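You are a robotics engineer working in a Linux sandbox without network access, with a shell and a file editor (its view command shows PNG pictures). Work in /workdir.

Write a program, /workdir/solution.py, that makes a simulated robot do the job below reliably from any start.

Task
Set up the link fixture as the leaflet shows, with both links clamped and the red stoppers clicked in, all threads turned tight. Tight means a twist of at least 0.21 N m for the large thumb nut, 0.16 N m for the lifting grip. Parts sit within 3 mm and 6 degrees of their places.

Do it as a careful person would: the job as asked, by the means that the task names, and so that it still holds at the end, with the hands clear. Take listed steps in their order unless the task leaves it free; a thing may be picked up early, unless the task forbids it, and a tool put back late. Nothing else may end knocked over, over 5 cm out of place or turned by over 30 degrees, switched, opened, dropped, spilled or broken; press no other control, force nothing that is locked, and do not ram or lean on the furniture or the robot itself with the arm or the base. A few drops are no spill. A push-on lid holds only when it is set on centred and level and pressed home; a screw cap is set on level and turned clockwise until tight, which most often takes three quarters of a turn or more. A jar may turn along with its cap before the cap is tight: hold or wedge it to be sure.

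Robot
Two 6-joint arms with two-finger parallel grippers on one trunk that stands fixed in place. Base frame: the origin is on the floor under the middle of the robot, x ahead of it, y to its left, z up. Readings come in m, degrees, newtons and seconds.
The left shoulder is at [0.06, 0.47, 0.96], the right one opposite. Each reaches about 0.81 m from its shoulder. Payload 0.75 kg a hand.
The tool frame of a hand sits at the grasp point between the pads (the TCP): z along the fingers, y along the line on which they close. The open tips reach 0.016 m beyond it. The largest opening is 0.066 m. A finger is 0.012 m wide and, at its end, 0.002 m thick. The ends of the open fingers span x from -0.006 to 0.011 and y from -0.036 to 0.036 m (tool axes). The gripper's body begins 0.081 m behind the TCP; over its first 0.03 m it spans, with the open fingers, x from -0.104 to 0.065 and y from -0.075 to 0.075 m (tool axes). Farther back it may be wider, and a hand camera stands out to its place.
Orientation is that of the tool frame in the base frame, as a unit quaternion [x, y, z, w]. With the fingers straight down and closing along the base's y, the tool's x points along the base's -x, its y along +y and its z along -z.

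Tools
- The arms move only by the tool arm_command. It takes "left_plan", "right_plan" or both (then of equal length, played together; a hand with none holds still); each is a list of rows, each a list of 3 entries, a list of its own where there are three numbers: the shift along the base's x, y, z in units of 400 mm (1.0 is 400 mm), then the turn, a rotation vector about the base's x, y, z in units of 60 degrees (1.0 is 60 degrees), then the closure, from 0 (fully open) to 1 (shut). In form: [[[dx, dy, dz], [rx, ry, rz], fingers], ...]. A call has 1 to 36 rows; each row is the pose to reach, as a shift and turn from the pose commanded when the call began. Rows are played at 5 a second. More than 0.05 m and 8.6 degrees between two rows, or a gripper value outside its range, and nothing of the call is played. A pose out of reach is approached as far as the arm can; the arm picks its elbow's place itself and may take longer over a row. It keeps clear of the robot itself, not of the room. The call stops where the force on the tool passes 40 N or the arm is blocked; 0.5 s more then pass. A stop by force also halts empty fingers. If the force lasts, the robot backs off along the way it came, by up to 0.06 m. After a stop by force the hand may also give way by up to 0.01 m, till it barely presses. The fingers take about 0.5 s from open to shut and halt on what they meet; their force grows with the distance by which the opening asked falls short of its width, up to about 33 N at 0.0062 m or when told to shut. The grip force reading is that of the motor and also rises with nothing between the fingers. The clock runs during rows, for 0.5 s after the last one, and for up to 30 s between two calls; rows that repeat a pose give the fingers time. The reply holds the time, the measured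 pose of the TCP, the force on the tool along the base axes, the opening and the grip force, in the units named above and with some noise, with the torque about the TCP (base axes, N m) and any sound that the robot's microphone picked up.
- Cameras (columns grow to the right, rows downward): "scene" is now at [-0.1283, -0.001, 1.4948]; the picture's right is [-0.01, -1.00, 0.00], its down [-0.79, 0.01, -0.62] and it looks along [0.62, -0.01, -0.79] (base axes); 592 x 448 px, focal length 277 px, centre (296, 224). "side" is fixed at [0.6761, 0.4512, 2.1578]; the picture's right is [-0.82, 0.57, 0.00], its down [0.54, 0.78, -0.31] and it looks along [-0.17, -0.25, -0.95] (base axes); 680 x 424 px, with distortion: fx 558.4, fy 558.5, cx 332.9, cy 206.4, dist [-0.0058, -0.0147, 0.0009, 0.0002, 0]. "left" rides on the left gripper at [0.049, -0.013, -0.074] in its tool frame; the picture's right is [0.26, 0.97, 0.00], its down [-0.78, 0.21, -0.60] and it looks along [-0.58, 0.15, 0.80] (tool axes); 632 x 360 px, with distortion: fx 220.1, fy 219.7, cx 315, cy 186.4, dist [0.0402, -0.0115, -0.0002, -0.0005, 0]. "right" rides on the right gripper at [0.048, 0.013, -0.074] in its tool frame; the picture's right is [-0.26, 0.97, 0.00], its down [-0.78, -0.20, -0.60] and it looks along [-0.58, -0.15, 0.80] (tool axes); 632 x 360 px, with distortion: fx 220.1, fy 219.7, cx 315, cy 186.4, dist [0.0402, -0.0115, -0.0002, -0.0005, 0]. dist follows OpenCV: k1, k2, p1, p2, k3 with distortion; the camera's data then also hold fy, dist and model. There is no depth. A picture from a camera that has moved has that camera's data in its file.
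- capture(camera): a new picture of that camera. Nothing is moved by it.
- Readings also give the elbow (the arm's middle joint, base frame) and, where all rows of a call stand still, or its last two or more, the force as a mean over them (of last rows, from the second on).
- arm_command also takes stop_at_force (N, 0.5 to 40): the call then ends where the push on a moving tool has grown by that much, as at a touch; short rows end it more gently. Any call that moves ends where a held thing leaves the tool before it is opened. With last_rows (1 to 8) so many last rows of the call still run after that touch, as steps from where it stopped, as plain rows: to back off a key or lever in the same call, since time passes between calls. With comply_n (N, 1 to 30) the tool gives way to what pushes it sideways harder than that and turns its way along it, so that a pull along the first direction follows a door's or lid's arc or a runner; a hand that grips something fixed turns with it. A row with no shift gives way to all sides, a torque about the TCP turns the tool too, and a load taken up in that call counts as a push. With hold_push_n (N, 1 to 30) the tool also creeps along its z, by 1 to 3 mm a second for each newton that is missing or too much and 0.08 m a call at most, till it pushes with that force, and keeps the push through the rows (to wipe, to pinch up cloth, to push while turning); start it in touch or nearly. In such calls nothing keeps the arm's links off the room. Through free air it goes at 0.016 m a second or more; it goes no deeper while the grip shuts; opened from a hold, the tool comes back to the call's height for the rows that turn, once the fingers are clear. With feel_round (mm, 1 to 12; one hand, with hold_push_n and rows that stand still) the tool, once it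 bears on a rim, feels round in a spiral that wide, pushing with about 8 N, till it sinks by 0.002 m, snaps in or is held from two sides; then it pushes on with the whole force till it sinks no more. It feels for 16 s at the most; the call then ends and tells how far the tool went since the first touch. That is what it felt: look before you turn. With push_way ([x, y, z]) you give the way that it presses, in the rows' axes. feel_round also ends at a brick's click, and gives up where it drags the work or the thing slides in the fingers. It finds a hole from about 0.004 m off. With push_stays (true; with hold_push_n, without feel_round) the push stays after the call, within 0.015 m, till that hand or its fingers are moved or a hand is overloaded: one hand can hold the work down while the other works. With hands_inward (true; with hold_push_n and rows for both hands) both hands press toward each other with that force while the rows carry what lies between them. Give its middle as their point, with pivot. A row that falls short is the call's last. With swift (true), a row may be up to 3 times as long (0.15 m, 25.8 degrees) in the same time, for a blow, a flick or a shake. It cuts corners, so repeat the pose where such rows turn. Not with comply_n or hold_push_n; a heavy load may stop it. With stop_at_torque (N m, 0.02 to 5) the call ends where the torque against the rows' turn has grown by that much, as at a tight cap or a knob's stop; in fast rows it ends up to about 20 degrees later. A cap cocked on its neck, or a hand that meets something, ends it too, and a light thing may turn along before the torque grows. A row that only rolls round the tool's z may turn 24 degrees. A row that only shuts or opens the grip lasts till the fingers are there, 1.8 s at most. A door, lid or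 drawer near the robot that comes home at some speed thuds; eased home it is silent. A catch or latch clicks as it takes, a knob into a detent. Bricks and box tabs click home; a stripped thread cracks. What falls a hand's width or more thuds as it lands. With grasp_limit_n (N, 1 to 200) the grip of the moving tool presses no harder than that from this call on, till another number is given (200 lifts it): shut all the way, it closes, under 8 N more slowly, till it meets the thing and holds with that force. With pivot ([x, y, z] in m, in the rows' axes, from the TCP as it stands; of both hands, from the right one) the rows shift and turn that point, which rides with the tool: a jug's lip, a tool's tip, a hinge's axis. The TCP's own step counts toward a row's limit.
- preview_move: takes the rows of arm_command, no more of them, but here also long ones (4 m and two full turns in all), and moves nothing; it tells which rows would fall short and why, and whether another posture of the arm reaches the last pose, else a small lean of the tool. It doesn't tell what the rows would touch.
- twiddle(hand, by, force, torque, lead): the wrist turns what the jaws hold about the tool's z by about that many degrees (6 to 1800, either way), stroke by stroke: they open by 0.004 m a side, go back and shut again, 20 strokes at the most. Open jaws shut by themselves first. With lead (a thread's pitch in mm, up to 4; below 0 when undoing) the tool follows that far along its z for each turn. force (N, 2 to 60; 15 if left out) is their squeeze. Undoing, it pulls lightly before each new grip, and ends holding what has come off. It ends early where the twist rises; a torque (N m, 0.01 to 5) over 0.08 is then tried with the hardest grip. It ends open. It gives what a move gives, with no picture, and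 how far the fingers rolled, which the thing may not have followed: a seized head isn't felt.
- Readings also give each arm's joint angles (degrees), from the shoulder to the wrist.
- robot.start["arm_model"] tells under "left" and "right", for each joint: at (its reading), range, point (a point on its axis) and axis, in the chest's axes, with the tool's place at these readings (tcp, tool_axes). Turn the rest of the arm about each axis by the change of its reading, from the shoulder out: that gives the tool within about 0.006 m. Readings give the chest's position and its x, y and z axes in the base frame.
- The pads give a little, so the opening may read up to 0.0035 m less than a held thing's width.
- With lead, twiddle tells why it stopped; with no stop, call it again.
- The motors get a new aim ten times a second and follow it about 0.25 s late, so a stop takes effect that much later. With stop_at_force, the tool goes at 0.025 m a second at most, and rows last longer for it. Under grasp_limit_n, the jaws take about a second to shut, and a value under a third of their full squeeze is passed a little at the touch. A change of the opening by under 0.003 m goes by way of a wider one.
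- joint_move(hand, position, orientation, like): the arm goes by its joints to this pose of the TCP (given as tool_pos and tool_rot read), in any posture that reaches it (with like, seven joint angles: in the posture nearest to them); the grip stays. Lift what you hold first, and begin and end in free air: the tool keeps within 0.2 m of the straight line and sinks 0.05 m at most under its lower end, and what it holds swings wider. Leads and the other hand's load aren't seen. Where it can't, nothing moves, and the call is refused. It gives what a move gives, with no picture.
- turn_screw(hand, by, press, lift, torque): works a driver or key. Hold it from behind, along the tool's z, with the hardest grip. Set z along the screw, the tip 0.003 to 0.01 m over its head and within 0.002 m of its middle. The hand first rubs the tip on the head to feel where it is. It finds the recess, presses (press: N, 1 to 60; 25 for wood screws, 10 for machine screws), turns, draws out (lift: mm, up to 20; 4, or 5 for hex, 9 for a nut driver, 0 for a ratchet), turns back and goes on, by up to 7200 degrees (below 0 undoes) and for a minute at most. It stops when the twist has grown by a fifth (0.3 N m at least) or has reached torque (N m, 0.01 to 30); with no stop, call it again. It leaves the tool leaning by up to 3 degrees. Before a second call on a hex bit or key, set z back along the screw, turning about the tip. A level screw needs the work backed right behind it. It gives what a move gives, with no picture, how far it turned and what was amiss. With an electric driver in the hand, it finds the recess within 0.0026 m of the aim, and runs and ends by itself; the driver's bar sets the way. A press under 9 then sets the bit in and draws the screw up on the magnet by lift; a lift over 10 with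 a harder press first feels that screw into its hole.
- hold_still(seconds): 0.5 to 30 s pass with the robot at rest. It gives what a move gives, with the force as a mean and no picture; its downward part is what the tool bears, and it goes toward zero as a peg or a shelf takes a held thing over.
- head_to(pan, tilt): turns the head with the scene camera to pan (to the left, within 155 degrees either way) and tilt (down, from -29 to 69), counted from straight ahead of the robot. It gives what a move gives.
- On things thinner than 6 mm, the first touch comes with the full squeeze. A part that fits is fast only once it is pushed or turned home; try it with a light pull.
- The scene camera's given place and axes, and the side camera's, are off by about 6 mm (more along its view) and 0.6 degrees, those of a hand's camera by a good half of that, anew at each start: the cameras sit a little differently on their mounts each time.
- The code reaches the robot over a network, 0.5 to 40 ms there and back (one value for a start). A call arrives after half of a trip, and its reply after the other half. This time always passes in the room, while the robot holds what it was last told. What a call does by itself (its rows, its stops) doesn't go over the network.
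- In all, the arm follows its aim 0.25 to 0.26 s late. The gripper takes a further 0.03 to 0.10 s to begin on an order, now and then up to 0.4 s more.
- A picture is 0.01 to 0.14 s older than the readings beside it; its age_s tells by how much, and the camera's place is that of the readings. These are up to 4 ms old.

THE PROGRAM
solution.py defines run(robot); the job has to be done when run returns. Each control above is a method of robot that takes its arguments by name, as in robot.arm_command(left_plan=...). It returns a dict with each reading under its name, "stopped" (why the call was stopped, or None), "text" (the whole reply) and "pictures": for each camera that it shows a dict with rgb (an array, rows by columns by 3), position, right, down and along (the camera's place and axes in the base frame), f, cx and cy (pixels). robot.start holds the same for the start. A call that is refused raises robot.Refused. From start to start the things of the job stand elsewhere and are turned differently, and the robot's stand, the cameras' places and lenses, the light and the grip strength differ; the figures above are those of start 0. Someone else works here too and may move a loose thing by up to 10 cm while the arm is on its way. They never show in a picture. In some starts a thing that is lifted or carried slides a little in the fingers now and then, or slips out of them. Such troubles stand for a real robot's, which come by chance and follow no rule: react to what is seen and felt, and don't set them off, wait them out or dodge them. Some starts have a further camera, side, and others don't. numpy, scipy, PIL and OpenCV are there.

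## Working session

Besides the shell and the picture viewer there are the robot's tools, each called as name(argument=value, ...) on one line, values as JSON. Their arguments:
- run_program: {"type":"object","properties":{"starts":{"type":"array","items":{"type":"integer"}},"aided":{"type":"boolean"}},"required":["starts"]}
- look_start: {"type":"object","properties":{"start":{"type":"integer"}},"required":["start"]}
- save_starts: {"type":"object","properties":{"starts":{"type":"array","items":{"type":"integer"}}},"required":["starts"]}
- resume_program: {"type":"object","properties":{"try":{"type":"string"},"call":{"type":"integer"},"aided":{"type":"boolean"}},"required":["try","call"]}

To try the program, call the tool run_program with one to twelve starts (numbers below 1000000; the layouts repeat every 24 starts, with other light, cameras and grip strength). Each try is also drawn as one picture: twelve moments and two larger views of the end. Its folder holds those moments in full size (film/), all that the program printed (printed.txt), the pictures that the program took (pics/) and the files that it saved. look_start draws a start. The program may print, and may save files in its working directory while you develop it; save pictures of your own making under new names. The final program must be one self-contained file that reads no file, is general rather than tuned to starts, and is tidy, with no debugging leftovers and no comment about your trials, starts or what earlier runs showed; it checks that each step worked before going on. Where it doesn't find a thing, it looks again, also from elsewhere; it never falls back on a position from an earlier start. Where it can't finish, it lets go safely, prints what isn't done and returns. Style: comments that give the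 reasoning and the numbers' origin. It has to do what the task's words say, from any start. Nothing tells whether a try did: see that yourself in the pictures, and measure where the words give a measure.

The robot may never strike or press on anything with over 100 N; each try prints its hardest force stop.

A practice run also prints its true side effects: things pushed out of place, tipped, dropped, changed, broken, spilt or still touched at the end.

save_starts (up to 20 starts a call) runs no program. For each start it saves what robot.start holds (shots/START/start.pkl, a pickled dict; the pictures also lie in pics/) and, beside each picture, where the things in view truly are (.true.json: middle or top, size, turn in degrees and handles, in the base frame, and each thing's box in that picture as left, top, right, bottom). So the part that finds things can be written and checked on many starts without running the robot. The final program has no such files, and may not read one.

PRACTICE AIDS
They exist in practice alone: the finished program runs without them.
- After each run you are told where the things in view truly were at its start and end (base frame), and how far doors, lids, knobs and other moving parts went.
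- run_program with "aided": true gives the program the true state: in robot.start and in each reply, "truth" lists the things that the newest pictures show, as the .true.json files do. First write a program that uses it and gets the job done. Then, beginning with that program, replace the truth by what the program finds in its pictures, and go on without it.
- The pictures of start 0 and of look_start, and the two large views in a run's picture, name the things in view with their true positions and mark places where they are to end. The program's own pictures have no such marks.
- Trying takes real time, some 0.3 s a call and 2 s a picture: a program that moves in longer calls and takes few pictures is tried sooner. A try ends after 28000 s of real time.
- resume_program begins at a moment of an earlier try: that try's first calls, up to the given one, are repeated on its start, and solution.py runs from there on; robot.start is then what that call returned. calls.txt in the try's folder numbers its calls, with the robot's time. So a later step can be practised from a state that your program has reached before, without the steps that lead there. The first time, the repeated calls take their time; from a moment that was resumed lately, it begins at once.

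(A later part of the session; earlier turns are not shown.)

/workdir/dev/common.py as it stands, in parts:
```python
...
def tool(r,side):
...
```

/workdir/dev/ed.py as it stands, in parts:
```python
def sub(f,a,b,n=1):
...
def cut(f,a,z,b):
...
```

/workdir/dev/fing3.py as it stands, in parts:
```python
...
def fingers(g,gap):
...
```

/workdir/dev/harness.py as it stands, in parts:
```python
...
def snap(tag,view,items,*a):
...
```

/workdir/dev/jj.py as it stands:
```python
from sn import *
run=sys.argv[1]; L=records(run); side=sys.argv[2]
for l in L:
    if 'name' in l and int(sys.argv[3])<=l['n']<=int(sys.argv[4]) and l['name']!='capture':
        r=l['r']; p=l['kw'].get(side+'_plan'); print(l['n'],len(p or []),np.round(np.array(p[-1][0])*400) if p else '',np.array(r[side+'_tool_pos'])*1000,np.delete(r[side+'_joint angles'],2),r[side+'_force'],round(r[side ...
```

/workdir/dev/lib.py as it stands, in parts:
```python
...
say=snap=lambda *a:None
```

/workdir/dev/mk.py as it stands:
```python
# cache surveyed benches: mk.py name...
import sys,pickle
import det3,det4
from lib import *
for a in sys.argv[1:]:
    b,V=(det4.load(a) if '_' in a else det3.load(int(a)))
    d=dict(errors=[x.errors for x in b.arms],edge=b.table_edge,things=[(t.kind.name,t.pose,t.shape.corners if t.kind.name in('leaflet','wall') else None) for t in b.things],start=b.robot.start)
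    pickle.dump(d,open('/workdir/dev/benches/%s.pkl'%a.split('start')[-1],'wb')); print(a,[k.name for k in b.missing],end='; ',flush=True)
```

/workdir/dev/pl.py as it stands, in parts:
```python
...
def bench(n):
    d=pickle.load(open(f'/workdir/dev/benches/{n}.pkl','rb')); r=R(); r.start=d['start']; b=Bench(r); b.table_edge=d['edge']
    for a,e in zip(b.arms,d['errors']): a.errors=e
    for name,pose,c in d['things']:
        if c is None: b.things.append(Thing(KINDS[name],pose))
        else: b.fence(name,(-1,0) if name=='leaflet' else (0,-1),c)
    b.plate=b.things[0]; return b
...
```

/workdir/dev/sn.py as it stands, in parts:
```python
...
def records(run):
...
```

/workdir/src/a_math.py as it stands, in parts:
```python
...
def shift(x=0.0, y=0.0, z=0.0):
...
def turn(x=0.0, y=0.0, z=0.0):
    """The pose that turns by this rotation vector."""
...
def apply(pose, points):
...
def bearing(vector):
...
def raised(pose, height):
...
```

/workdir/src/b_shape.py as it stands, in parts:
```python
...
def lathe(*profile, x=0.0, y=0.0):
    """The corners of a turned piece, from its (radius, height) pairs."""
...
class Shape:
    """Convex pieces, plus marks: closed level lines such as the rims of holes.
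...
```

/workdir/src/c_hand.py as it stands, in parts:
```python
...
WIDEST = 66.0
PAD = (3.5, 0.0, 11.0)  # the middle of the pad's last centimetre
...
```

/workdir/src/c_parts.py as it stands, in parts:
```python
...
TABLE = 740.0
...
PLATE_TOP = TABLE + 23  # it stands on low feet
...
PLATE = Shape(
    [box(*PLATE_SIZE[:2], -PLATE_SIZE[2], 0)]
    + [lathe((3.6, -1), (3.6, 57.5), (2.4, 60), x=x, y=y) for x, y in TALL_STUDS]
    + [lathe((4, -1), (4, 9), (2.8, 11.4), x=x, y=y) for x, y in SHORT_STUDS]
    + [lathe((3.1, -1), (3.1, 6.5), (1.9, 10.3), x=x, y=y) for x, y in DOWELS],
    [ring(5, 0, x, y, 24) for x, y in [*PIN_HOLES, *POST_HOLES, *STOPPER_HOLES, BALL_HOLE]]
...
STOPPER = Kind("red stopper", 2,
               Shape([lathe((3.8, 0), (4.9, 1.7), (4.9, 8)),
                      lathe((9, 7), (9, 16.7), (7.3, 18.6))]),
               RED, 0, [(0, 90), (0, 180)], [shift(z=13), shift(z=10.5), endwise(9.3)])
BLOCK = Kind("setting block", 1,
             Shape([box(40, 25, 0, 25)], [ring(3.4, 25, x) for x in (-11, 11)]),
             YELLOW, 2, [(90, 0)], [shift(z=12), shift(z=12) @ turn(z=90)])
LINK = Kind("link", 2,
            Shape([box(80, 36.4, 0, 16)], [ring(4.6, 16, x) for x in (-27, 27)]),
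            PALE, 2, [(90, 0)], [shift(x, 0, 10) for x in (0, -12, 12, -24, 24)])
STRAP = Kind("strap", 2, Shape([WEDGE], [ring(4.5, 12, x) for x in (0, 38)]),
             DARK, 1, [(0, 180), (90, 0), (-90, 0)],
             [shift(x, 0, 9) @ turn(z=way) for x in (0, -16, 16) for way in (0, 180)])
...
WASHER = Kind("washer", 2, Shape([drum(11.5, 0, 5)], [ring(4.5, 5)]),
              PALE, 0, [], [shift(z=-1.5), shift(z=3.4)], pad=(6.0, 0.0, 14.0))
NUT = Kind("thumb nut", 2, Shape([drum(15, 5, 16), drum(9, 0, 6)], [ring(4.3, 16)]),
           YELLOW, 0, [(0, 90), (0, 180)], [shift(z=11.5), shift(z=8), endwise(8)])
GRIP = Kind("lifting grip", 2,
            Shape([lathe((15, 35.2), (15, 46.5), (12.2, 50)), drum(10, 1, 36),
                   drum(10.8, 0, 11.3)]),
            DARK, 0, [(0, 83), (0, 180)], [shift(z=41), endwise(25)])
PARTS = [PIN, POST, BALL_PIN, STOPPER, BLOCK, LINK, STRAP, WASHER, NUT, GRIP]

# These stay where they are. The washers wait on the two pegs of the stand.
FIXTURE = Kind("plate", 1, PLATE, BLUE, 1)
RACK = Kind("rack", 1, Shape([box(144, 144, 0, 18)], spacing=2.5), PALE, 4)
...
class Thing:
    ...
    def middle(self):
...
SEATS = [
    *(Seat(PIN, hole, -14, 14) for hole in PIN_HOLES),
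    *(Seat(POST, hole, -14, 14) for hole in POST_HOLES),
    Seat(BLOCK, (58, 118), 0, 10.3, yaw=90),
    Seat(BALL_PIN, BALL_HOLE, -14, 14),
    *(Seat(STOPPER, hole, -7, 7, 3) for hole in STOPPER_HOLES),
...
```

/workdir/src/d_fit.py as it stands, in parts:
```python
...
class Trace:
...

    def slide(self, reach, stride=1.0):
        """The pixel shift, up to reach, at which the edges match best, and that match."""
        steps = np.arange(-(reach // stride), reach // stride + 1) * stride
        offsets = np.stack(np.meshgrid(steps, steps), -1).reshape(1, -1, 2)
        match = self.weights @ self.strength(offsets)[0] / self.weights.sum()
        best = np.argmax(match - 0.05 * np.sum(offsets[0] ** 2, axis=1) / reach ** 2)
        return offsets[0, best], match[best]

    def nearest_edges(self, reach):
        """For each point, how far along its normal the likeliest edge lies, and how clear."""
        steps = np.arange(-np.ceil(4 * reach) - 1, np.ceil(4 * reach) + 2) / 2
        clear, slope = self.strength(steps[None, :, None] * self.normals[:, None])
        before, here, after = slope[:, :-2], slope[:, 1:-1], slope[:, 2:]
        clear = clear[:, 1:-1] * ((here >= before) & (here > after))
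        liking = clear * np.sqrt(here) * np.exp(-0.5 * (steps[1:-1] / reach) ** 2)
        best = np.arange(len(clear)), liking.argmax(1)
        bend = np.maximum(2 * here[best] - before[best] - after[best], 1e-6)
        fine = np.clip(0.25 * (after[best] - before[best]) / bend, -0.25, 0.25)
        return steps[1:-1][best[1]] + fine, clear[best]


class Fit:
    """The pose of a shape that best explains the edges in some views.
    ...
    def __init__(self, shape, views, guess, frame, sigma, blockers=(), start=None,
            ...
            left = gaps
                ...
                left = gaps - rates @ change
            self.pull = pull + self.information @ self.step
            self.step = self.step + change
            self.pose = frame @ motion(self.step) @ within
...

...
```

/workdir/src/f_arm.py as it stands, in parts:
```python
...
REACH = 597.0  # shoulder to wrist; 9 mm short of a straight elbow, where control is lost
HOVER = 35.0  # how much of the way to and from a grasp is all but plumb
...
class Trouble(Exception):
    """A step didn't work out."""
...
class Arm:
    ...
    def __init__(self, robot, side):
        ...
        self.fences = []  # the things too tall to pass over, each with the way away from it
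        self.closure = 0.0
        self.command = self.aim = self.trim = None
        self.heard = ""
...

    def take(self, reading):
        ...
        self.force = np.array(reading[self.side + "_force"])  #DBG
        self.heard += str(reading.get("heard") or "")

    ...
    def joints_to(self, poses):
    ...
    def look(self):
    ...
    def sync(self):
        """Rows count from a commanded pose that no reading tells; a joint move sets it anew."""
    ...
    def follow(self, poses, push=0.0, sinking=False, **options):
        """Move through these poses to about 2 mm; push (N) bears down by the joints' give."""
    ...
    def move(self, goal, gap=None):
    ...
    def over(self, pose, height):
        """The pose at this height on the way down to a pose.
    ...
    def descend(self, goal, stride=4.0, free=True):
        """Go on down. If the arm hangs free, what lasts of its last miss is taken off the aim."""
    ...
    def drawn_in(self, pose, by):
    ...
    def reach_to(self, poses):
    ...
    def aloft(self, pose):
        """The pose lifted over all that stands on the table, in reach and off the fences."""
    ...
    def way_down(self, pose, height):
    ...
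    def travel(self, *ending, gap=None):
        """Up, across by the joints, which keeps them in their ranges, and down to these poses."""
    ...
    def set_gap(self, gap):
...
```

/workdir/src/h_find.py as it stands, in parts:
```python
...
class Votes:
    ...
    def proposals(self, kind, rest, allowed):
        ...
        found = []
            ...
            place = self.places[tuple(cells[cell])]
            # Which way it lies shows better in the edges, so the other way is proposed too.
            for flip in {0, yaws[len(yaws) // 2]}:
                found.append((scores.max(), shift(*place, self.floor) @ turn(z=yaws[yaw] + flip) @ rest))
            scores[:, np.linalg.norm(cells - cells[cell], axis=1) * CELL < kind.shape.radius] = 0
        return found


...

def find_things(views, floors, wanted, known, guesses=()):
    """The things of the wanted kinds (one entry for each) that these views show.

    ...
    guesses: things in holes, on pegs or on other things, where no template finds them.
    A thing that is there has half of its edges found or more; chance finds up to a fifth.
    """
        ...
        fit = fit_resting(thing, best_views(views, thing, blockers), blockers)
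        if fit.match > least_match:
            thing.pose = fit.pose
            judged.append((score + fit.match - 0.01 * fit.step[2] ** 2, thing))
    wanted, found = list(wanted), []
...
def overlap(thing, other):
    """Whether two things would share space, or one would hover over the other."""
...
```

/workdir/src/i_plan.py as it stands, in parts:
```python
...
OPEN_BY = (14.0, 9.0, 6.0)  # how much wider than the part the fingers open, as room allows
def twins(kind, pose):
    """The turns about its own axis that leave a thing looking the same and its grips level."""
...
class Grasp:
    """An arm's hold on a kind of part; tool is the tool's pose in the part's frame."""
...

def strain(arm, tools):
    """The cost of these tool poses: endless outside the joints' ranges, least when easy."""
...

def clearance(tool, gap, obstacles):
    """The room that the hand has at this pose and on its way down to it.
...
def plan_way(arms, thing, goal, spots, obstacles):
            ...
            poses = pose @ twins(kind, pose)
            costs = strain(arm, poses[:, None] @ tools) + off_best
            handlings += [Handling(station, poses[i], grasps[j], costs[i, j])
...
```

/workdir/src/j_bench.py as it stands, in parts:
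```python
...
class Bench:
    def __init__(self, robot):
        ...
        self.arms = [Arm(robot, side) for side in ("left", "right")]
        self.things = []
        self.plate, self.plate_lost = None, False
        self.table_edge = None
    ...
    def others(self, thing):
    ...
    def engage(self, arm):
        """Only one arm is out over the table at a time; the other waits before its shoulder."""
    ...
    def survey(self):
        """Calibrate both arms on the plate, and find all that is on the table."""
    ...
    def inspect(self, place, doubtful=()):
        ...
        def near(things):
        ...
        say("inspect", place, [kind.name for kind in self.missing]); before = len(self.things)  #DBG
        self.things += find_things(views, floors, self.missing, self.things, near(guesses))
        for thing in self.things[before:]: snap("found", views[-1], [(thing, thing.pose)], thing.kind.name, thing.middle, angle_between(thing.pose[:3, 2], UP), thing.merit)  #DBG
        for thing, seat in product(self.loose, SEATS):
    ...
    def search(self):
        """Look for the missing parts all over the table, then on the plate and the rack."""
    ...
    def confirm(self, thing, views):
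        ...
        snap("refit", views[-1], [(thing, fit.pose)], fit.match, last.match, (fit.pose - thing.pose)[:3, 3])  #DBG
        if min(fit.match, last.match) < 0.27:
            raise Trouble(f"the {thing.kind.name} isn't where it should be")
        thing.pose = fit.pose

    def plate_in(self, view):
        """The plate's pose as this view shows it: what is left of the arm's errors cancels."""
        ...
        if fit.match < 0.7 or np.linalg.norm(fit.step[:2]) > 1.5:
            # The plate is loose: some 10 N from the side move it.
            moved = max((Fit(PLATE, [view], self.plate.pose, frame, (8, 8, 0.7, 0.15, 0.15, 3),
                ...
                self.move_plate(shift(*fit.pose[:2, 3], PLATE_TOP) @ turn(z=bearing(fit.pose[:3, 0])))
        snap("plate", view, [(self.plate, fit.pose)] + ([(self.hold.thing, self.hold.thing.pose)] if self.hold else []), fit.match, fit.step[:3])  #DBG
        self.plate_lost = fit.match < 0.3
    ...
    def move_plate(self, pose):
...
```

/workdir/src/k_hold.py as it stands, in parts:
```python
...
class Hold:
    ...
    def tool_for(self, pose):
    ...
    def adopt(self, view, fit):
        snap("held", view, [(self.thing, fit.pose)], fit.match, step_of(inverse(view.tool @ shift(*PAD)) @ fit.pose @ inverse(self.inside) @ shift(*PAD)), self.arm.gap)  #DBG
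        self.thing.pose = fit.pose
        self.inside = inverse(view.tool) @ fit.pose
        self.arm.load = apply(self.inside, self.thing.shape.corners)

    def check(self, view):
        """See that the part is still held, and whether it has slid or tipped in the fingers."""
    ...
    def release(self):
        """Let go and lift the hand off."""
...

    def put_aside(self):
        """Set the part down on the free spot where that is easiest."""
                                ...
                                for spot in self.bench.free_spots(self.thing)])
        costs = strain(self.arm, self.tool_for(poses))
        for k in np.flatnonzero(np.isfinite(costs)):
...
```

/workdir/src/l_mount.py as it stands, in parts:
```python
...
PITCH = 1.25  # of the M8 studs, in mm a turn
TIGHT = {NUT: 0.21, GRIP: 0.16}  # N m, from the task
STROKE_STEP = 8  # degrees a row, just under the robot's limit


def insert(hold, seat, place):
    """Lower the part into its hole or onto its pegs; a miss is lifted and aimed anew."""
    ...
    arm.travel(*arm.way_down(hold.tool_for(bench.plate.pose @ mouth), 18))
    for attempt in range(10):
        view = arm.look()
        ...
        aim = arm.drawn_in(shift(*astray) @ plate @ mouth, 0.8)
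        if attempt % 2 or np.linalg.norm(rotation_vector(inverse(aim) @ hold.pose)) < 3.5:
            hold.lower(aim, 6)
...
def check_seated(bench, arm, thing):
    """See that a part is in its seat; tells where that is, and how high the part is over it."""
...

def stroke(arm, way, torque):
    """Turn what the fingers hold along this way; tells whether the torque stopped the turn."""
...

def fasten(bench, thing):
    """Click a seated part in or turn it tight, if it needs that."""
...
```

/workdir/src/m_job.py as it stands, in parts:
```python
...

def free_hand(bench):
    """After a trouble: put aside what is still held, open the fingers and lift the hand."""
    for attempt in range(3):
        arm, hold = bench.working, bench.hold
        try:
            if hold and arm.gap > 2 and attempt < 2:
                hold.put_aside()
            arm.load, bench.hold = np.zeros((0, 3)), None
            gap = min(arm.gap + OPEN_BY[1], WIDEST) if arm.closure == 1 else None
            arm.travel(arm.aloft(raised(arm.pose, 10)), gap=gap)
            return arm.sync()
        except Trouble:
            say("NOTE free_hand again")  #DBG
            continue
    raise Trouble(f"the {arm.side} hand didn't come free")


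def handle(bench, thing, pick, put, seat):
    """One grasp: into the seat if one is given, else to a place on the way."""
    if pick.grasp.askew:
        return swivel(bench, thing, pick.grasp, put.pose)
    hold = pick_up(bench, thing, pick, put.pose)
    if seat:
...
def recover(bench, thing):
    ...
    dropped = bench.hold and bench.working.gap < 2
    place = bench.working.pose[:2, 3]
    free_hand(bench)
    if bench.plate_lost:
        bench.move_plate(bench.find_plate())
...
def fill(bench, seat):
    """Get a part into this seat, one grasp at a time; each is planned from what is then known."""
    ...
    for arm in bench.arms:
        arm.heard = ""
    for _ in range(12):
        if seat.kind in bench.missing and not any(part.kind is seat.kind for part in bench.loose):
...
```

```bash
cd /workdir; cp -r src /tmp/src_bak3; grep -l REFUSED runs/*/say.txt; cat dev/ed.py; python - <<'E'
import sys; sys.path.insert(0,'/workdir/dev'); from ed import *
# stopper model, heavy kinds
sub('c_parts','''               Shape([lathe((3.8, 0), (4.9, 1.7), (4.9, 8)),
                      lathe((9, 7), (9, 16.7), (7.3, 18.6))]),''','''               Shape([lathe((3.4, 0), (4.9, 1.8), (4.9, 8)),
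                      lathe((7.7, 7), (8.9, 8.3), (8.9, 17.1), (7.7, 18.6))]),''')
sub('c_parts','''STRAP, WASHER, NUT, GRIP]
''','''STRAP, WASHER, NUT, GRIP]
HEAVY = (BLOCK, LINK, STRAP, GRIP)  # 0.1 to 0.25 kg, by their size and metal
STUBBY = (STOPPER, NUT)  # from afar their outline doesn't tell which way they lie
''')
sub('h_find','''            # Which way it lies shows better in the edges, so the other way is proposed too.
            for flip in {0, yaws[len(yaws) // 2]}:
                found.append((scores.max(), shift(*place, self.floor) @ turn(z=yaws[yaw] + flip) @ rest))
''','''            # Which way it lies shows better in the edges, so other ways are proposed too.
            for flip in yaws[::3] if kind in STUBBY else {0, yaws[len(yaws) // 2]}:
                pose = shift(*place, self.floor) @ turn(z=yaws[yaw] + flip) @ rest
                found.append((scores.max(), pose))
''')
sub('h_find','def find_things(views, floors, wanted, known, guesses=()):','def find_things(views, floors, wanted, known, guesses=(), refuted=()):')
sub('h_find','''    A thing that is there has half''','''    refuted: things that a closer look didn't bear out; after two such, a place is given up.
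    A thing that is there has half''')
sub('h_find','''        if fit.match > least_match:
            thing.pose = fit.pose
''','''        thing.pose = fit.pose
        doubts = sum(other.kind is thing.kind and overlap(thing, other) for other in refuted)
        if fit.match > least_match and doubts < 2:
''')
sub('j_bench','''        self.things = []
        self.plate, self''','''        self.things, self.refuted = [], []
        self.plate, self''')
sub('j_bench','''        self.things += find_things(views, floors, self.missing, self.things, near(guesses))
''','''        self.things += find_things(views, floors, self.missing, self.things, near(guesses),
                                   self.refuted)
''')
sub('j_bench','''        if min(fit.match, last.match) < 0.27:
''','''        if min(fit.match, last.match) < 0.27:
            self.refuted.append(Thing(thing.kind, thing.pose))
''')
cut('j_bench','''            # The plate is loose: some''','''        snap("plate"''','''            # The plate is loose: some 10 N from the side move it. But its long edges match
            # anywhere along themselves, so a farther move needs a clearly better match.
            moved = [Fit(PLATE, [view], self.plate.pose, frame, (8, 8, 0.7, 0.15, 0.15, 3),
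                         blockers, shift(*offset) @ self.plate.pose, (8, 6, 4, 3, 2, 1.4, 1, 0.8))
                     for offset in product((0, -7, 7), repeat=2)]
            fit = max(fit, *moved, key=lambda fit: fit.match - 0.012 * np.linalg.norm(fit.step[:2]))
            if fit.match > 0.4 and np.linalg.norm(fit.step[:2]) > 1.5:
                say("NOTE plate", fit.match, fit.step[[0, 1, 5]])  #DBG
                self.move_plate(shift(*fit.pose[:2, 3], PLATE_TOP)
                                @ turn(z=bearing(fit.pose[:3, 0])))
''')
# strain
cut('i_plan','def strain(','def clearance','''def strain(arm, tools, kind=None):
    """The cost of these tool poses: endless outside the joints' ranges, least when easy."""
    waist, shoulder, elbow, forearm, wrist, roll = np.moveaxis(arm.joints_to(tools), -1, 0)
    reach = np.maximum(arm.reach_to(tools), arm.reach_to(raised(tools, HOVER)))
    lean = np.degrees(np.arctan2(-tools[..., 2, 0], -tools[..., 2, 2]))
    # A straight wrist is singular; beyond 50 degrees of lean the body hangs under the fingers.
    possible = ((reach < REACH - 2) & (np.abs(waist) < 100) & (shoulder < 69.5) & (elbow < 135)
                & (np.abs(forearm) < 100) & (wrist > 20) & (wrist < 120) & (np.abs(roll) < 165)
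                & (np.abs(lean) < 52) & (np.abs(tools[..., 2, 1]) < 0.1))
    # At full stretch the shoulder can barely lift a heavy part.
    stretch = (reach - 550) / 12 if kind in HEAVY else (reach - 565) / 40
    cost = (((lean - 15) / 30) ** 2 + (roll / 130) ** 2 + np.maximum(stretch, 0) ** 2
            + np.maximum((shoulder - 66) / 3, 0) ** 2)
    for pose in arm.shunned:
        # The trace of a turn by less than 12 degrees is over 2.956.
        cost += 3 * ((np.linalg.norm((tools - pose)[..., :3, 3], axis=-1) < 60)
                     & (np.sum(tools[..., :3, :3] * pose[:3, :3], axis=(-1, -2)) > 2.956))
    return np.where(possible, cost, np.inf)


''')
sub('i_plan','strain(arm, poses[:, None] @ tools) + off_best','strain(arm, poses[:, None] @ tools, kind) + off_best')
sub('k_hold','costs = strain(self.arm, self.tool_for(poses))','costs = strain(self.arm, self.tool_for(poses), self.thing.kind)')
sub('f_arm','''        self.closure = 0.0
''','''        self.shunned = []  # the poses in which the present step has gone wrong
        self.closure = 0.0
''')
sub('f_arm','''        self.heard += str(''','''        self.twist = reading[self.side + "_torque"][2]  # against a clockwise turn
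        self.heard += str(''')
sub('k_hold','''    def put_aside(self):''','''    def set_down_here(self):
        """The last resort: lower the part till the arm no longer follows, and let go."""
        arm = self.arm
        arm.move(arm.pose)
        while (arm.pose - arm.aim)[2, 3] < 6 and arm.aim[2, 3] > TABLE:
            arm.descend(raised(arm.aim, -5), free=False)
        self.release()

    def put_aside(self):''')
cut('m_job','def free_hand','def handle','''def free_hand(bench):
    """After a trouble: put down what is still held, open the fingers and lift the hand."""
    for attempt in range(5):
        arm, hold = bench.working, bench.hold
        try:
            if hold and arm.gap > 2 and attempt < 3:
                # Where the way was blocked, the load may be too much for the arm this far out.
                arm.move(arm.drawn_in(raised(arm.pose, 10), 40 * attempt))
                hold.put_aside()
            elif hold and arm.gap > 2:
                hold.set_down_here()
            arm.load, bench.hold = np.zeros((0, 3)), None
            gap = min(arm.gap + OPEN_BY[1], WIDEST) if arm.closure == 1 else None
            arm.travel(arm.aloft(raised(arm.pose, 10)), gap=gap)
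            return arm.sync()
        except Trouble:
            say("NOTE free_hand again")  #DBG
            continue
    raise Trouble(f"the {arm.side} hand didn't come free")


''')
sub('m_job','''    place = bench.working.pose[:2, 3]
''','''    place = bench.working.pose[:2, 3]
    bench.working.shunned.append(bench.working.pose)
''')
sub('m_job','''        arm.heard = ""
''','''        arm.heard, arm.shunned = "", []
''')
# probes
sub('l_mount','''STROKE_STEP = 8  # degrees a row, just under the robot's limit
''','''JOINT_DRAG = 0.1  # N m; the twist that the joints' friction shows in a free stroke
STROKE_STEP = 8  # degrees a row, just under the robot's limit
# Where a part is tried, in mm along and across the pads. Chamfers catch it within 1.5 mm, and
# along the pads, which is along the camera's sight, its place is least certain.
PROBES = [(0, 0), (0, 0), (1.5, 0), (-1.5, 0), (0, 0), (3, 0), (-3, 0), (0, 1.2), (0, -1.2),
          (4.5, 0), (-4.5, 0)]
''')
cut('l_mount','    for attempt in range(10):','        if attempt % 2 or','''    for attempt, probe in enumerate(PROBES):
        view = arm.look()
        hold.check(view)
        plate = bench.plate_in(view)
        astray = apply(turn(z=bearing(view.tool[:3, 1]) - 90), (*probe, 0))
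        # Bearing down drags the hand outward, so the aim is short.
        aim = arm.drawn_in(shift(*astray) @ plate @ mouth, 0.8)
''')
cut('l_mount','def stroke(','def fasten','''def spin(arm, way, torque):
    """Turn what the fingers hold along this way; tells whether it met this torque."""
    try:
        # The stop counts from the twist that closing the fingers has left in the wrist.
        arm.follow(way, stop_at_torque=torque + np.clip(-arm.twist, 0, 0.1))
    except Trouble as trouble:
        if "torque" not in str(trouble):
            raise
        return True
    say("stroke", apply(arm.pose, PAD) - apply(way[0], PAD), arm.force, arm.twist, arm.gap)  #DBG
    return arm.twist > torque + JOINT_DRAG


def tighten(arm, way, torque):
    """Turn on row by row till the twist is well over this torque; tells whether it got over it.

    A stop by torque won't do for this: it acts late, and then turns the part back again.
    """
    for pose in way:
        arm.follow([pose])
        say("snug", apply(arm.pose, PAD) - apply(way[0], PAD), arm.force, arm.twist)  #DBG
        if arm.twist > torque + 2 * JOINT_DRAG:
            break
    return arm.twist > torque + JOINT_DRAG


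def screw_down(bench, thing, grasp, way):
    """Turn a threaded part stroke by stroke, swinging the leaning hand round its stud.

    It is done once it has held against more than the torque asked and is seen to be home.
    """
    arm, gap, torque = grasp.arm, grasp.width + OPEN_BY[0], TIGHT[thing.kind]
    feed = PITCH * STROKE_STEP * (len(way) - 1) / 360
    stiff = tight = False
    # The longer thread takes six turns; the rest is for slip between the pads and the part.
    for count in range(round(11 * PITCH / feed)):
        if count % 4 == 0 or stiff:
            home, height = check_seated(bench, arm, thing)
        if tight and height < 1.5:
            return
        poses = shift(*home[:3, 3]) @ raised(way, max(height, 0))
        if count == 0 or stiff:
            arm.travel(*arm.way_down(poses[0], 8), gap=gap)
        arm.descend(poses[0])
        arm.set_gap(0)
        if abs(arm.gap - grasp.width) > 4:
            raise Trouble(f"the fingers didn't close on the {thing.seat.name}")
        if stiff:
            stiff = tight = tighten(arm, poses[1:], torque)
        else:
            stiff = spin(arm, poses[1:], torque)
        height -= feed
        if stiff:
            arm.set_gap(gap)
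            arm.move(raised(arm.pose, HOVER))
            arm.sync()
        else:
            arm.follow([raised(poses[-1], 14), *raised(poses[::3][::-1], 16),
                        arm.over(poses[0], 16), arm.over(poses[0], 8)], gap=gap, swift=True)
    raise Trouble(f"the {thing.seat.name} didn't get tight")


''')
cut('d_fit','    def slide(self','    def nearest_edges','')
sub('d_fit','''            self.pull = pull + self.information @ self.step
''','')
E
cat >> src/m_job.py <<'E'
def run(robot):
    bench, to_do = Bench(robot), list(SEATS)
    try:
        bench.survey()
        while to_do:
            fill(bench, to_do[0])
            to_do.pop(0)
        print("The fixture is set up.")
    except (Trouble, robot.Refused) as trouble:
        print(f"Stopped, because {trouble}. Not done:", *(seat.name for seat in to_do), sep="\n  ")
    try:
        if bench.working:
            free_hand(bench)
            bench.engage(None)
    except (Trouble, robot.Refused) as trouble:
        print(f"A hand isn't clear of the table: {trouble}")
E
tail -c 900 src/m_job.py | head -12; cat dev/pl.py
```

```text
def sub(f,a,b,n=1):
    p='/workdir/src/'+f; s=open(p).read(); assert s.count(a)==n,(f,a,s.count(a)); open(p,'w').write(s.replace(a,b))
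def cut(f,a,z,b):
    p='/workdir/src/'+f; s=open(p).read(); assert s.count(a)==1,(f,a,s.count(a)); i=s.index(a); j=s.index(z,i+1) if z else len(s); open(p,'w').write(s[:i]+b+s[j:])
f not thing.seat:
                handle(bench, thing, pick, put, last and seat)
            if thing.seat:
                return fasten(bench, thing)
        except Trouble as trouble:
            say("TROUBLE", str(trouble)[:75])  #DBG
            reason = str(trouble)
            recover(bench, thing)
    raise Trouble(reason)


def run(robot):
# offline planner over cached benches: pl.py n n n
from lib import *
KINDS={k.name:k for k in PARTS+[FIXTURE,RACK,STAND]}
class R: pass
def bench(n):
    d=pickle.load(open(f'/workdir/dev/benches/{n}.pkl','rb')); r=R(); r.start=d['start']; b=Bench(r); b.table_edge=d['edge']
    for a,e in zip(b.arms,d['errors']): a.errors=e
    for name,pose,c in d['things']:
        if c is None: b.things.append(Thing(KINDS[name],pose))
        else: b.fence(name,(-1,0) if name=='leaflet' else (0,-1),c)
    b.plate=b.things[0]; return b
if __name__=='__main__':
  for n in sys.argv[1:]:
    b=bench(n); t0=time.time(); print(n,b.plate.pose[:2,3].round(),round(bearing(b.plate.pose[:3,0])),end=': ')
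    for seat in SEATS:
        out=[]
        for k in range(6):
            try: th,pick,put,last=b.next_grasp(seat)
            except Trouble as e: out+=[str(e)]*3; break
            out.append('%s %d,%d %s%d%s %.1f+%.1f'%(th.kind.name[-5:],*th.middle[:2],pick.grasp.arm.side[0],pick.grasp.lean,'S'*pick.grasp.askew,pick.cost,put.cost)); th.pose=put.pose
            if pick.cost>3 or put.cost>3: out+=['','']
            if last: th.seat=seat; th.pose=b.plate.pose@seat.pose; break
        if len(out)>2: print(' > '.join(o for o in dict.fromkeys(out) if o),end='; ',flush=True)
    print('(%.0fs)'%(time.time()-t0))Traceback (most recent call last):
  File "<stdin>", line 3, in <module>
  File "/workdir/dev/ed.py", line 2, in sub
    p='/workdir/src/'+f; s=open(p).read(); assert s.count(a)==n,(f,a,s.count(a)); open(p,'w').write(s.replace(a,b))
                           ~~~~^^^
FileNotFoundError: [Errno 2] No such file or directory: '/workdir/src/c_parts'
```

```bash
cd /workdir; sed -i "s|p='/workdir/src/'+f;|p='/workdir/src/'+f.removesuffix('.py')+'.py';|" dev/ed.py; python - <<'E'
import sys; sys.path.insert(0,'/workdir/dev'); from ed import *
sub('c_parts','''               Shape([lathe((3.8, 0), (4.9, 1.7), (4.9, 8)),
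                      lathe((9, 7), (9, 16.7), (7.3, 18.6))]),''','''               Shape([lathe((3.4, 0), (4.9, 1.8), (4.9, 8)),
                      lathe((7.7, 7), (8.9, 8.3), (8.9, 17.1), (7.7, 18.6))]),''')
sub('c_parts','''STRAP, WASHER, NUT, GRIP]
''','''STRAP, WASHER, NUT, GRIP]
HEAVY = (BLOCK, LINK, STRAP, GRIP)  # 0.1 to 0.25 kg, by their size and metal
STUBBY = (STOPPER, NUT)  # from afar their outline doesn't tell which way they lie
''')
sub('h_find','''            # Which way it lies shows better in the edges, so the other way is proposed too.
            for flip in {0, yaws[len(yaws) // 2]}:
                found.append((scores.max(), shift(*place, self.floor) @ turn(z=yaws[yaw] + flip) @ rest))
''','''            # Which way it lies shows better in the edges, so other ways are proposed too.
            for flip in yaws[::3] if kind in STUBBY else {0, yaws[len(yaws) // 2]}:
                pose = shift(*place, self.floor) @ turn(z=yaws[yaw] + flip) @ rest
                found.append((scores.max(), pose))
''')
sub('h_find','def find_things(views, floors, wanted, known, guesses=()):','def find_things(views, floors, wanted, known, guesses=(), refuted=()):')
sub('h_find','''    A thing that is there has half''','''    refuted: things that a closer look didn't bear out; after two such, a place is given up.
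    A thing that is there has half''')
sub('h_find','''        if fit.match > least_match:
            thing.pose = fit.pose
''','''        thing.pose = fit.pose
        doubts = sum(other.kind is thing.kind and overlap(thing, other) for other in refuted)
        if fit.match > least_match and doubts < 2:
''')
sub('j_bench','''        self.things = []
        self.plate, self''','''        self.things, self.refuted = [], []
        self.plate, self''')
sub('j_bench','''        self.things += find_things(views, floors, self.missing, self.things, near(guesses))
''','''        self.things += find_things(views, floors, self.missing, self.things, near(guesses),
                                   self.refuted)
''')
sub('j_bench','''        if min(fit.match, last.match) < 0.27:
''','''        if min(fit.match, last.match) < 0.27:
            self.refuted.append(Thing(thing.kind, thing.pose))
''')
cut('j_bench','''            # The plate is loose: some''','''        snap("plate"''','''            # The plate is loose: some 10 N from the side move it. But its long edges match
            # anywhere along themselves, so a farther move needs a clearly better match.
            moved = [Fit(PLATE, [view], self.plate.pose, frame, (8, 8, 0.7, 0.15, 0.15, 3),
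                         blockers, shift(*offset) @ self.plate.pose, (8, 6, 4, 3, 2, 1.4, 1, 0.8))
                     for offset in product((0, -7, 7), repeat=2)]
            fit = max(fit, *moved, key=lambda fit: fit.match - 0.012 * np.linalg.norm(fit.step[:2]))
            if fit.match > 0.4 and np.linalg.norm(fit.step[:2]) > 1.5:
                say("NOTE plate", fit.match, fit.step[[0, 1, 5]])  #DBG
                self.move_plate(shift(*fit.pose[:2, 3], PLATE_TOP)
                                @ turn(z=bearing(fit.pose[:3, 0])))
''')
cut('i_plan','def strain(','def clearance','''def strain(arm, tools, kind=None):
    """The cost of these tool poses: endless outside the joints' ranges, least when easy."""
    waist, shoulder, elbow, forearm, wrist, roll = np.moveaxis(arm.joints_to(tools), -1, 0)
    reach = np.maximum(arm.reach_to(tools), arm.reach_to(raised(tools, HOVER)))
    lean = np.degrees(np.arctan2(-tools[..., 2, 0], -tools[..., 2, 2]))
    # A straight wrist is singular; beyond 50 degrees of lean the body hangs under the fingers.
    possible = ((reach < REACH - 2) & (np.abs(waist) < 100) & (shoulder < 69.5) & (elbow < 135)
                & (np.abs(forearm) < 100) & (wrist > 20) & (wrist < 120) & (np.abs(roll) < 165)
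                & (np.abs(lean) < 52) & (np.abs(tools[..., 2, 1]) < 0.1))
    # At full stretch the shoulder can barely lift a heavy part.
    stretch = (reach - 550) / 12 if kind in HEAVY else (reach - 565) / 40
    cost = (((lean - 15) / 30) ** 2 + (roll / 130) ** 2 + np.maximum(stretch, 0) ** 2
            + np.maximum((shoulder - 66) / 3, 0) ** 2)
    for pose in arm.shunned:
        # The trace of a turn by less than 12 degrees is over 2.956.
        cost += 3 * ((np.linalg.norm((tools - pose)[..., :3, 3], axis=-1) < 60)
                     & (np.sum(tools[..., :3, :3] * pose[:3, :3], axis=(-1, -2)) > 2.956))
    return np.where(possible, cost, np.inf)


''')
sub('i_plan','strain(arm, poses[:, None] @ tools) + off_best','strain(arm, poses[:, None] @ tools, kind) + off_best')
sub('k_hold','costs = strain(self.arm, self.tool_for(poses))','costs = strain(self.arm, self.tool_for(poses), self.thing.kind)')
sub('f_arm','''        self.closure = 0.0
''','''        self.shunned = []  # the poses in which the present step has gone wrong
        self.closure = 0.0
''')
sub('f_arm','''        self.heard += str(''','''        self.twist = reading[self.side + "_torque"][2]  # against a clockwise turn
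        self.heard += str(''')
sub('k_hold','''    def put_aside(self):''','''    def set_down_here(self):
        """The last resort: lower the part till the arm no longer follows, and let go."""
        arm = self.arm
        arm.move(arm.pose)
        while (arm.pose - arm.aim)[2, 3] < 6 and arm.aim[2, 3] > TABLE:
            arm.descend(raised(arm.aim, -5), free=False)
        self.release()

    def put_aside(self):''')
cut('m_job','def free_hand','def handle','''def free_hand(bench):
    """After a trouble: put down what is still held, open the fingers and lift the hand."""
    for attempt in range(5):
        arm, hold = bench.working, bench.hold
        try:
            if hold and arm.gap > 2 and attempt < 3:
                # Where the way was blocked, the load may be too much for the arm this far out.
                arm.move(arm.drawn_in(raised(arm.pose, 10), 40 * attempt))
                hold.put_aside()
            elif hold and arm.gap > 2:
                hold.set_down_here()
            arm.load, bench.hold = np.zeros((0, 3)), None
            gap = min(arm.gap + OPEN_BY[1], WIDEST) if arm.closure == 1 else None
            arm.travel(arm.aloft(raised(arm.pose, 10)), gap=gap)
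            return arm.sync()
        except Trouble:
            say("NOTE free_hand again")  #DBG
            continue
    raise Trouble(f"the {arm.side} hand didn't come free")


''')
sub('m_job','''    place = bench.working.pose[:2, 3]
''','''    place = bench.working.pose[:2, 3]
    bench.working.shunned.append(bench.working.pose)
''')
sub('m_job','''        arm.heard = ""
''','''        arm.heard, arm.shunned = "", []
''')
sub('l_mount','''STROKE_STEP = 8  # degrees a row, just under the robot's limit
''','''JOINT_DRAG = 0.1  # N m; the twist that the joints' friction shows in a free stroke
STROKE_STEP = 8  # degrees a row, just under the robot's limit
# Where a part is tried, in mm along and across the pads. Chamfers catch it within 1.5 mm, and
# along the pads, which is along the camera's sight, its place is least certain.
PROBES = [(0, 0), (0, 0), (1.5, 0), (-1.5, 0), (0, 0), (3, 0), (-3, 0), (0, 1.2), (0, -1.2),
          (4.5, 0), (-4.5, 0)]
''')
cut('l_mount','    for attempt in range(10):','        if attempt % 2 or','''    for attempt, probe in enumerate(PROBES):
        view = arm.look()
        hold.check(view)
        plate = bench.plate_in(view)
        astray = apply(turn(z=bearing(view.tool[:3, 1]) - 90), (*probe, 0))
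        # Bearing down drags the hand outward, so the aim is short.
        aim = arm.drawn_in(shift(*astray) @ plate @ mouth, 0.8)
''')
cut('l_mount','def stroke(','def fasten','''def spin(arm, way, torque):
    """Turn what the fingers hold along this way; tells whether it met this torque."""
    try:
        # The stop counts from the twist that closing the fingers has left in the wrist.
        arm.follow(way, stop_at_torque=torque + np.clip(-arm.twist, 0, 0.1))
    except Trouble as trouble:
        if "torque" not in str(trouble):
            raise
        return True
    say("stroke", apply(arm.pose, PAD) - apply(way[0], PAD), arm.force, arm.twist, arm.gap)  #DBG
    return arm.twist > torque + JOINT_DRAG


def tighten(arm, way, torque):
    """Turn on row by row till the twist is well over this torque; tells whether it got over it.

    A stop by torque won't do for this: it acts late, and then turns the part back again.
    """
    for pose in way:
        arm.follow([pose])
        say("snug", apply(arm.pose, PAD) - apply(way[0], PAD), arm.force, arm.twist)  #DBG
        if arm.twist > torque + 2 * JOINT_DRAG:
            break
    return arm.twist > torque + JOINT_DRAG


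def screw_down(bench, thing, grasp, way):
    """Turn a threaded part stroke by stroke, swinging the leaning hand round its stud.

    It is done once it has held against more than the torque asked and is seen to be home.
    """
    arm, gap, torque = grasp.arm, grasp.width + OPEN_BY[0], TIGHT[thing.kind]
    feed = PITCH * STROKE_STEP * (len(way) - 1) / 360
    stiff = tight = False
    # The longer thread takes six turns; the rest is for slip between the pads and the part.
    for count in range(round(11 * PITCH / feed)):
        if count % 4 == 0 or stiff:
            home, height = check_seated(bench, arm, thing)
        if tight and height < 1.5:
            return
        poses = shift(*home[:3, 3]) @ raised(way, max(height, 0))
        if count == 0 or stiff:
            arm.travel(*arm.way_down(poses[0], 8), gap=gap)
        arm.descend(poses[0])
        arm.set_gap(0)
        if abs(arm.gap - grasp.width) > 4:
            raise Trouble(f"the fingers didn't close on the {thing.seat.name}")
        if stiff:
            stiff = tight = tighten(arm, poses[1:], torque)
        else:
            stiff = spin(arm, poses[1:], torque)
        height -= feed
        if stiff:
            arm.set_gap(gap)
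            arm.move(raised(arm.pose, HOVER))
            arm.sync()
        else:
            arm.follow([raised(poses[-1], 14), *raised(poses[::3][::-1], 16),
                        arm.over(poses[0], 16), arm.over(poses[0], 8)], gap=gap, swift=True)
    raise Trouble(f"the {thing.seat.name} didn't get tight")


''')
cut('d_fit','    def slide(self','    def nearest_edges','')
sub('d_fit','''            self.pull = pull + self.information @ self.step
''','')
E
cd dev; export OMP_NUM_THREADS=1; python mk.py 018_start9 018_start10; echo; (python pl.py 0 1 2 3 4 5 6 > o1.txt 2>&1 & python pl.py 7 8 9 10 12 14 20 > o2.txt 2>&1; wait); cat o1.txt o2.txt
```

```text
018_start9 []; 018_start10 []; 
0 [550.   9.] 0: (14s)
1 [548.  14.] 0: strap 681,-223 r-40 6.0+4.5; no grasp reaches the strap; (20s)
2 [496.  69.] 0: strap 606,-153 r35S 0.0+0.0 > strap 606,-152 r25 0.4+0.2 > strap 340,20 l10 0.2+0.2; (17s)
3 [550.  81.] 0: (32s)
4 [498.  17.] 0: no grasp reaches the strap; (15s)
5 [550.  10.] 0: (10s)
6 [561.  25.] 0: g pin 565,209 l100 0.3+0.3 > g pin 450,360 l50 3.4+2.1; no grasp reaches the datum ball pin; (38s)
7 [548. 118.] 0: strap 620,-62 r45 3.9+1.6 > strap 390,120 l35 1.3+1.0; strap 720,-285 r45S 0.0+0.0 > strap 721,-285 r45 1.9+1.7 > strap 390,120 l15 0.7+0.1; (46s)
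8 [550. 210.] -1: opper 412,263 l140 3.9+2.2 > opper 380,-150 r50 3.5+2.0 > opper 350,80 l15 0.0+0.0; (139s)
9 [555.  24.] 0: no grasp reaches the red stopper; strap 616,-201 r35 7.5+1.2 > strap 400,20 l30 0.5+0.7; (18s)
10 [557.  27.] 0: (10s)
12 [561.  74.] 0:  post 527,483 l50 3.5+1.9; strap 752,-272 r45S 0.0+0.0 > strap 752,-271 r50 5.1+2.2 > strap 400,130 l25 0.9+0.3; (36s)
14 [565.  24.] 0: no grasp reaches the locating pin; (17s)
20 [543.   9.] 0:  post 692,264 l120 0.4+0.9 >  post 400,190 l50 3.4+1.8; block 390,-159 r50 3.6+1.8 > block 390,110 l35 1.1+0.7; no grasp reaches the datum ball pin; (34s)
```

```bash
cd /workdir/dev; export OMP_NUM_THREADS=1; cat > sh1.py <<'E'
from sn import *
import re
for run in sorted(glob.glob('/workdir/runs/01[0128]*')):
    run=run.split('/')[-1]; L=[l for l in records(run) if 'name' in l]
    o=[]
    for s in('left','right'):
        q=[(l['r'][s+'_joint angles'][1],l['n'],'out of reach' in l['r'].get('text','')) for l in L if s+'_joint angles' in l['r']]
        if max(q)[0]>68.5: o.append((s[0],max(q)))
    t=[re.search(r'[^\n]*out of reach[^\n]*',l['r']['text']).group(0)[:150] for l in L if 'out of reach' in l['r'].get('text','')]
    print(run,o,len(t),t[:1])
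print([j['range'] for j in L[0]['r']['arm_model']['left']['joints']] if 'joints' in L[0]['r']['arm_model']['left'] else str(L[0]['r']['arm_model']['left'])[:600])
E
python sh1.py; n=$(grep -m1 "out of reach" ../runs/018_start9/say.txt | cut -d' ' -f1); python jj.py 018_start9 right $((n-3)) $((n+2)); grep -B6 -m1 "out of reach" ../runs/018_start9/say.txt | cut -c1-200
```

```text
010_start0 [] 0 []
010_start3 [] 0 []
010_start5 [] 0 []
011_start1 [] 1 ['left hand out of reach, approached as far as the arm can: row 1 (row 1: the arm is stretched; short by 0.02 m and 2.0 degrees)']
011_start14 [('l', (71.3, 135, False))] 1 ["left hand out of reach, approached as far as the arm can: row 29 (row 29: the arm would meet the robot's body; short by 0.015 m and 0.0 degrees)"]
011_start2 [] 0 []
011_start4 [] 0 []
011_start5 [] 0 []
011_start7 [('l', (70.4, 219, False))] 1 ['left hand out of reach, approached as far as the arm can: row 1 (row 1: joint 2 at its end (1 is at the shoulder); short by 0.004 m and 0.0 degrees)']
012_start0 [('l', (70.8, 330, False))] 0 []
012_start14 [('l', (70.5, 340, False))] 1 ['left hand out of reach, approached as far as the arm can: row 3 (row 3: joint 2 at its end (1 is at the shoulder); short by 0.004 m and 0.0 degrees)']
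012_start20 [] 0 []
012_start3 [('l', (70.2, 597, False)), ('r', (70.7, 218, False))] 0 []
012_start5 [] 0 []
012_start6 [] 0 []
018_start1 [('l', (70.3, 193, False)), ('r', (70.8, 1952, False))] 12 ['right hand out of reach, approached as far as the arm can: row 11 (row 11: joint 2 at its end (1 is at the shoulder); short by 0.017 m and 0.0 degrees']
018_start10 [] 0 []
018_start5 [] 0 []
018_start6 [('l', (70.3, 238, False))] 0 []
018_start8 [('l', (68.8, 276, False))] 0 []
018_start9 [('r', (70.5, 283, False))] 12 ['right hand out of reach, approached as far as the arm can: row 11 (row 11: joint 2 at its end (1 is at the shoulder); short by 0.005 m and 0.0 degrees']
{'at': [42.43, 15.14, 0.0, 82.19, 0.06, 83.3, 42.3], 'range': [[-175.0, 175.0], [-104.0, 70.0], [0.0, 0.0], [2.0, 178.0], [-175.0, 175.0], [-105.0, 126.0], [-175.0, 175.0]], 'point': [[0.06, 0.47, -0.048], [0.06, 0.47, 0.0], [0.06, 0.47, 0.0], [0.1603, 0.3783, 0.274], [0.3067, 0.2445, 0.2485], [0.3799, 0.1776, 0.2358], [0.379, 0.1783, 0.131]], 'axis': [[0.0, 0.0, -1.0], [0.6747, 0.7381, 0.0], [0.0, 0.0, 0.0], [0.6747, 0.7381, 0.0], [-0.7321, 0.6692, 0.1276], [0.6746, 0.7382, -0.0011], [0.0089, -0.0067, 0.9999]], 'slides': [False, False, False, False, False, False, False], 'tcp': [0.3782, 0.178
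140 22 [  25.  606. -143.] [400.  124.2 847.9] [60.2 49.2 65.9 -0.3 17.4 -3.1] [-2.6, -5.3, 1.7] 66.2
142 16 [ 28.  47. -69.] [430.  175.1 806.6] [60.3 70.4 32.  -1.2 29.9 -1.7] [-4.8, -7.2, 1.4] 34.2
143 0  [429.9 175.  806.9] [60.3 70.3 32.1 -1.1 29.9 -1.7] [1.5, 3.8, -1.4] 34.2
144 3 [ 1. -0. 66.] [429.5 172.8 850.8] [60.3 65.8 32.3 -1.  34.8 -1.7] [0.6, -0.1, -1.4] 34.2
145 0  [429.2 172.7 851.3] [60.3 65.6 32.5 -1.  34.8 -1.7] [-0.7, 1.8, -0.1] 34.2
134 223s miss [1.3 -.80 2.4] [.09 .40 -.03] 2.60
134 223s lowered -0.60
138 227s plate 0.82 [-.29 .44 .10]
138 227s seated 0.81 [.12 .13 -.00 -.16 -.45 -.02]
138 227s == heel post at x 38, y -52 mm on the plate 6.07 [('right', 50)] [435.6 181.4 765.4]
141 236s refit 0.68 0.67 [1.7 1.7 -.63]
143 240s TROUBLE a pose was out of reach
```

```bash
cd /workdir/dev; export OMP_NUM_THREADS=1; cat > sh2.py <<'E'
from pl import *
for n in sys.argv[1:]:
    b=bench(n)
    for t in b.loose:
        arm=min(b.arms,key=lambda a:np.linalg.norm((a.base[:3,3]-t.middle)[:2])); r=np.linalg.norm((arm.base[:3,3]-t.middle)[:2])
        if r<690: continue
        o=[]
        for lean in (40,45,50,55,60):
            best=(99,0,0)
            for a in b.arms:
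              for grip in t.kind.grips:
                for sg in(1,-1):
                    g=Grasp(a,t.kind,grip,lean*sg); T=t.pose@twins(t.kind,t.pose)@g.tool; q=a.joints_to(T); re=a.reach_to(T)
                    for k in np.argsort(q[:,1])[:7]:
                        if q[k,1]<best[0] and re[k]<600 and abs(T[k,2,1])<.1 and abs(q[k,5])<165 and clearance(T[k],g.width+6,b.others(t))>1.5: best=(q[k,1],re[k],q[k,4])
            o.append('%d:%.1f/%d/%d'%(lean,*best))
        print(n,t.kind.name[-8:],t.middle[:2].round(),round(r),'e %.1f %.1f'%tuple(arm.errors[[1,6]]),*o)
E
python sh2.py 0 1 3 4 6 7 8 9 12 14 20
```

```text
0  stopper [707. 155.] 719 e -0.3 0.0 40:67.8/583/30 45:65.2/571/20 50:63.9/560/11 55:99.0/0/0 60:99.0/0/0
1 strap [ 747. -404.] 690 e -0.4 0.2 40:99.0/0/0 45:99.0/0/0 50:99.0/0/0 55:99.0/0/0 60:99.0/0/0
1 ting pin [772. 302.] 732 e -0.3 -0.2 40:70.8/592/34 45:67.9/583/23 50:65.8/572/13 55:64.8/562/4 60:64.7/554/3
3 eel post [756. 328.] 710 e -0.1 0.1 40:67.3/586/33 45:63.9/570/22 50:62.8/562/14 55:62.1/552/7 60:62.2/545/8
4 ting pin [620.  34.] 710 e -0.1 0.0 40:62.7/571/24 45:60.8/558/15 50:59.8/547/5 55:99.0/0/0 60:99.0/0/0
6 ball pin [685. 105.] 724 e -0.1 -0.1 40:70.5/593/38 45:66.9/580/26 50:64.9/569/16 55:64.0/559/8 60:99.0/0/0
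7 strap [621. -63.] 693 e -0.2 -0.2 40:65.0/573/39 45:64.0/565/35 50:99.0/0/0 55:99.0/0/0 60:99.0/0/0
7 ting pin [753. 281.] 719 e -0.2 0.2 40:71.4/595/37 45:67.5/582/26 50:65.5/570/16 55:64.6/561/8 60:64.5/553/7
8 eel post [712. 217.] 699 e -0.2 0.1 40:58.9/555/22 45:57.8/546/14 50:57.0/535/5 55:56.8/525/3 60:99.0/0/0
8 ting pin [679. 151.] 696 e -0.2 0.1 40:59.0/552/21 45:58.1/545/13 50:57.3/534/5 55:99.0/0/0 60:99.0/0/0
9  stopper [662. -51.] 734 e -0.2 0.1 40:99.0/0/0 45:99.0/0/0 50:99.0/0/0 55:99.0/0/0 60:99.0/0/0
12 strap [ 752. -272.] 720 e -0.7 0.0 40:99.0/0/0 45:99.0/0/0 50:99.0/0/0 55:99.0/0/0 60:99.0/0/0
12 ting pin [741. 343.] 693 e 0.5 -0.1 40:59.6/556/26 45:58.1/545/16 50:57.3/534/7 55:57.9/528/14 60:99.0/0/0
14 ball pin [706. 201.] 700 e -0.3 0.0 40:59.3/557/24 45:58.7/549/20 50:57.9/538/15 55:57.8/529/14 60:99.0/0/0
14 ting pin [697.  76.] 749 e -0.3 0.0 40:99.0/0/0 45:72.3/594/29 50:69.2/582/18 55:99.0/0/0 60:99.0/0/0
14 ting pin [702. 118.] 733 e -0.3 0.0 40:68.9/588/34 45:66.0/577/23 50:64.2/566/13 55:99.0/0/0 60:99.0/0/0
20 ball pin [704. 125.] 731 e 0.1 -0.2 40:99.0/0/0 45:70.6/590/28 50:68.0/579/17 55:66.8/569/9 60:72.1/582/29
```

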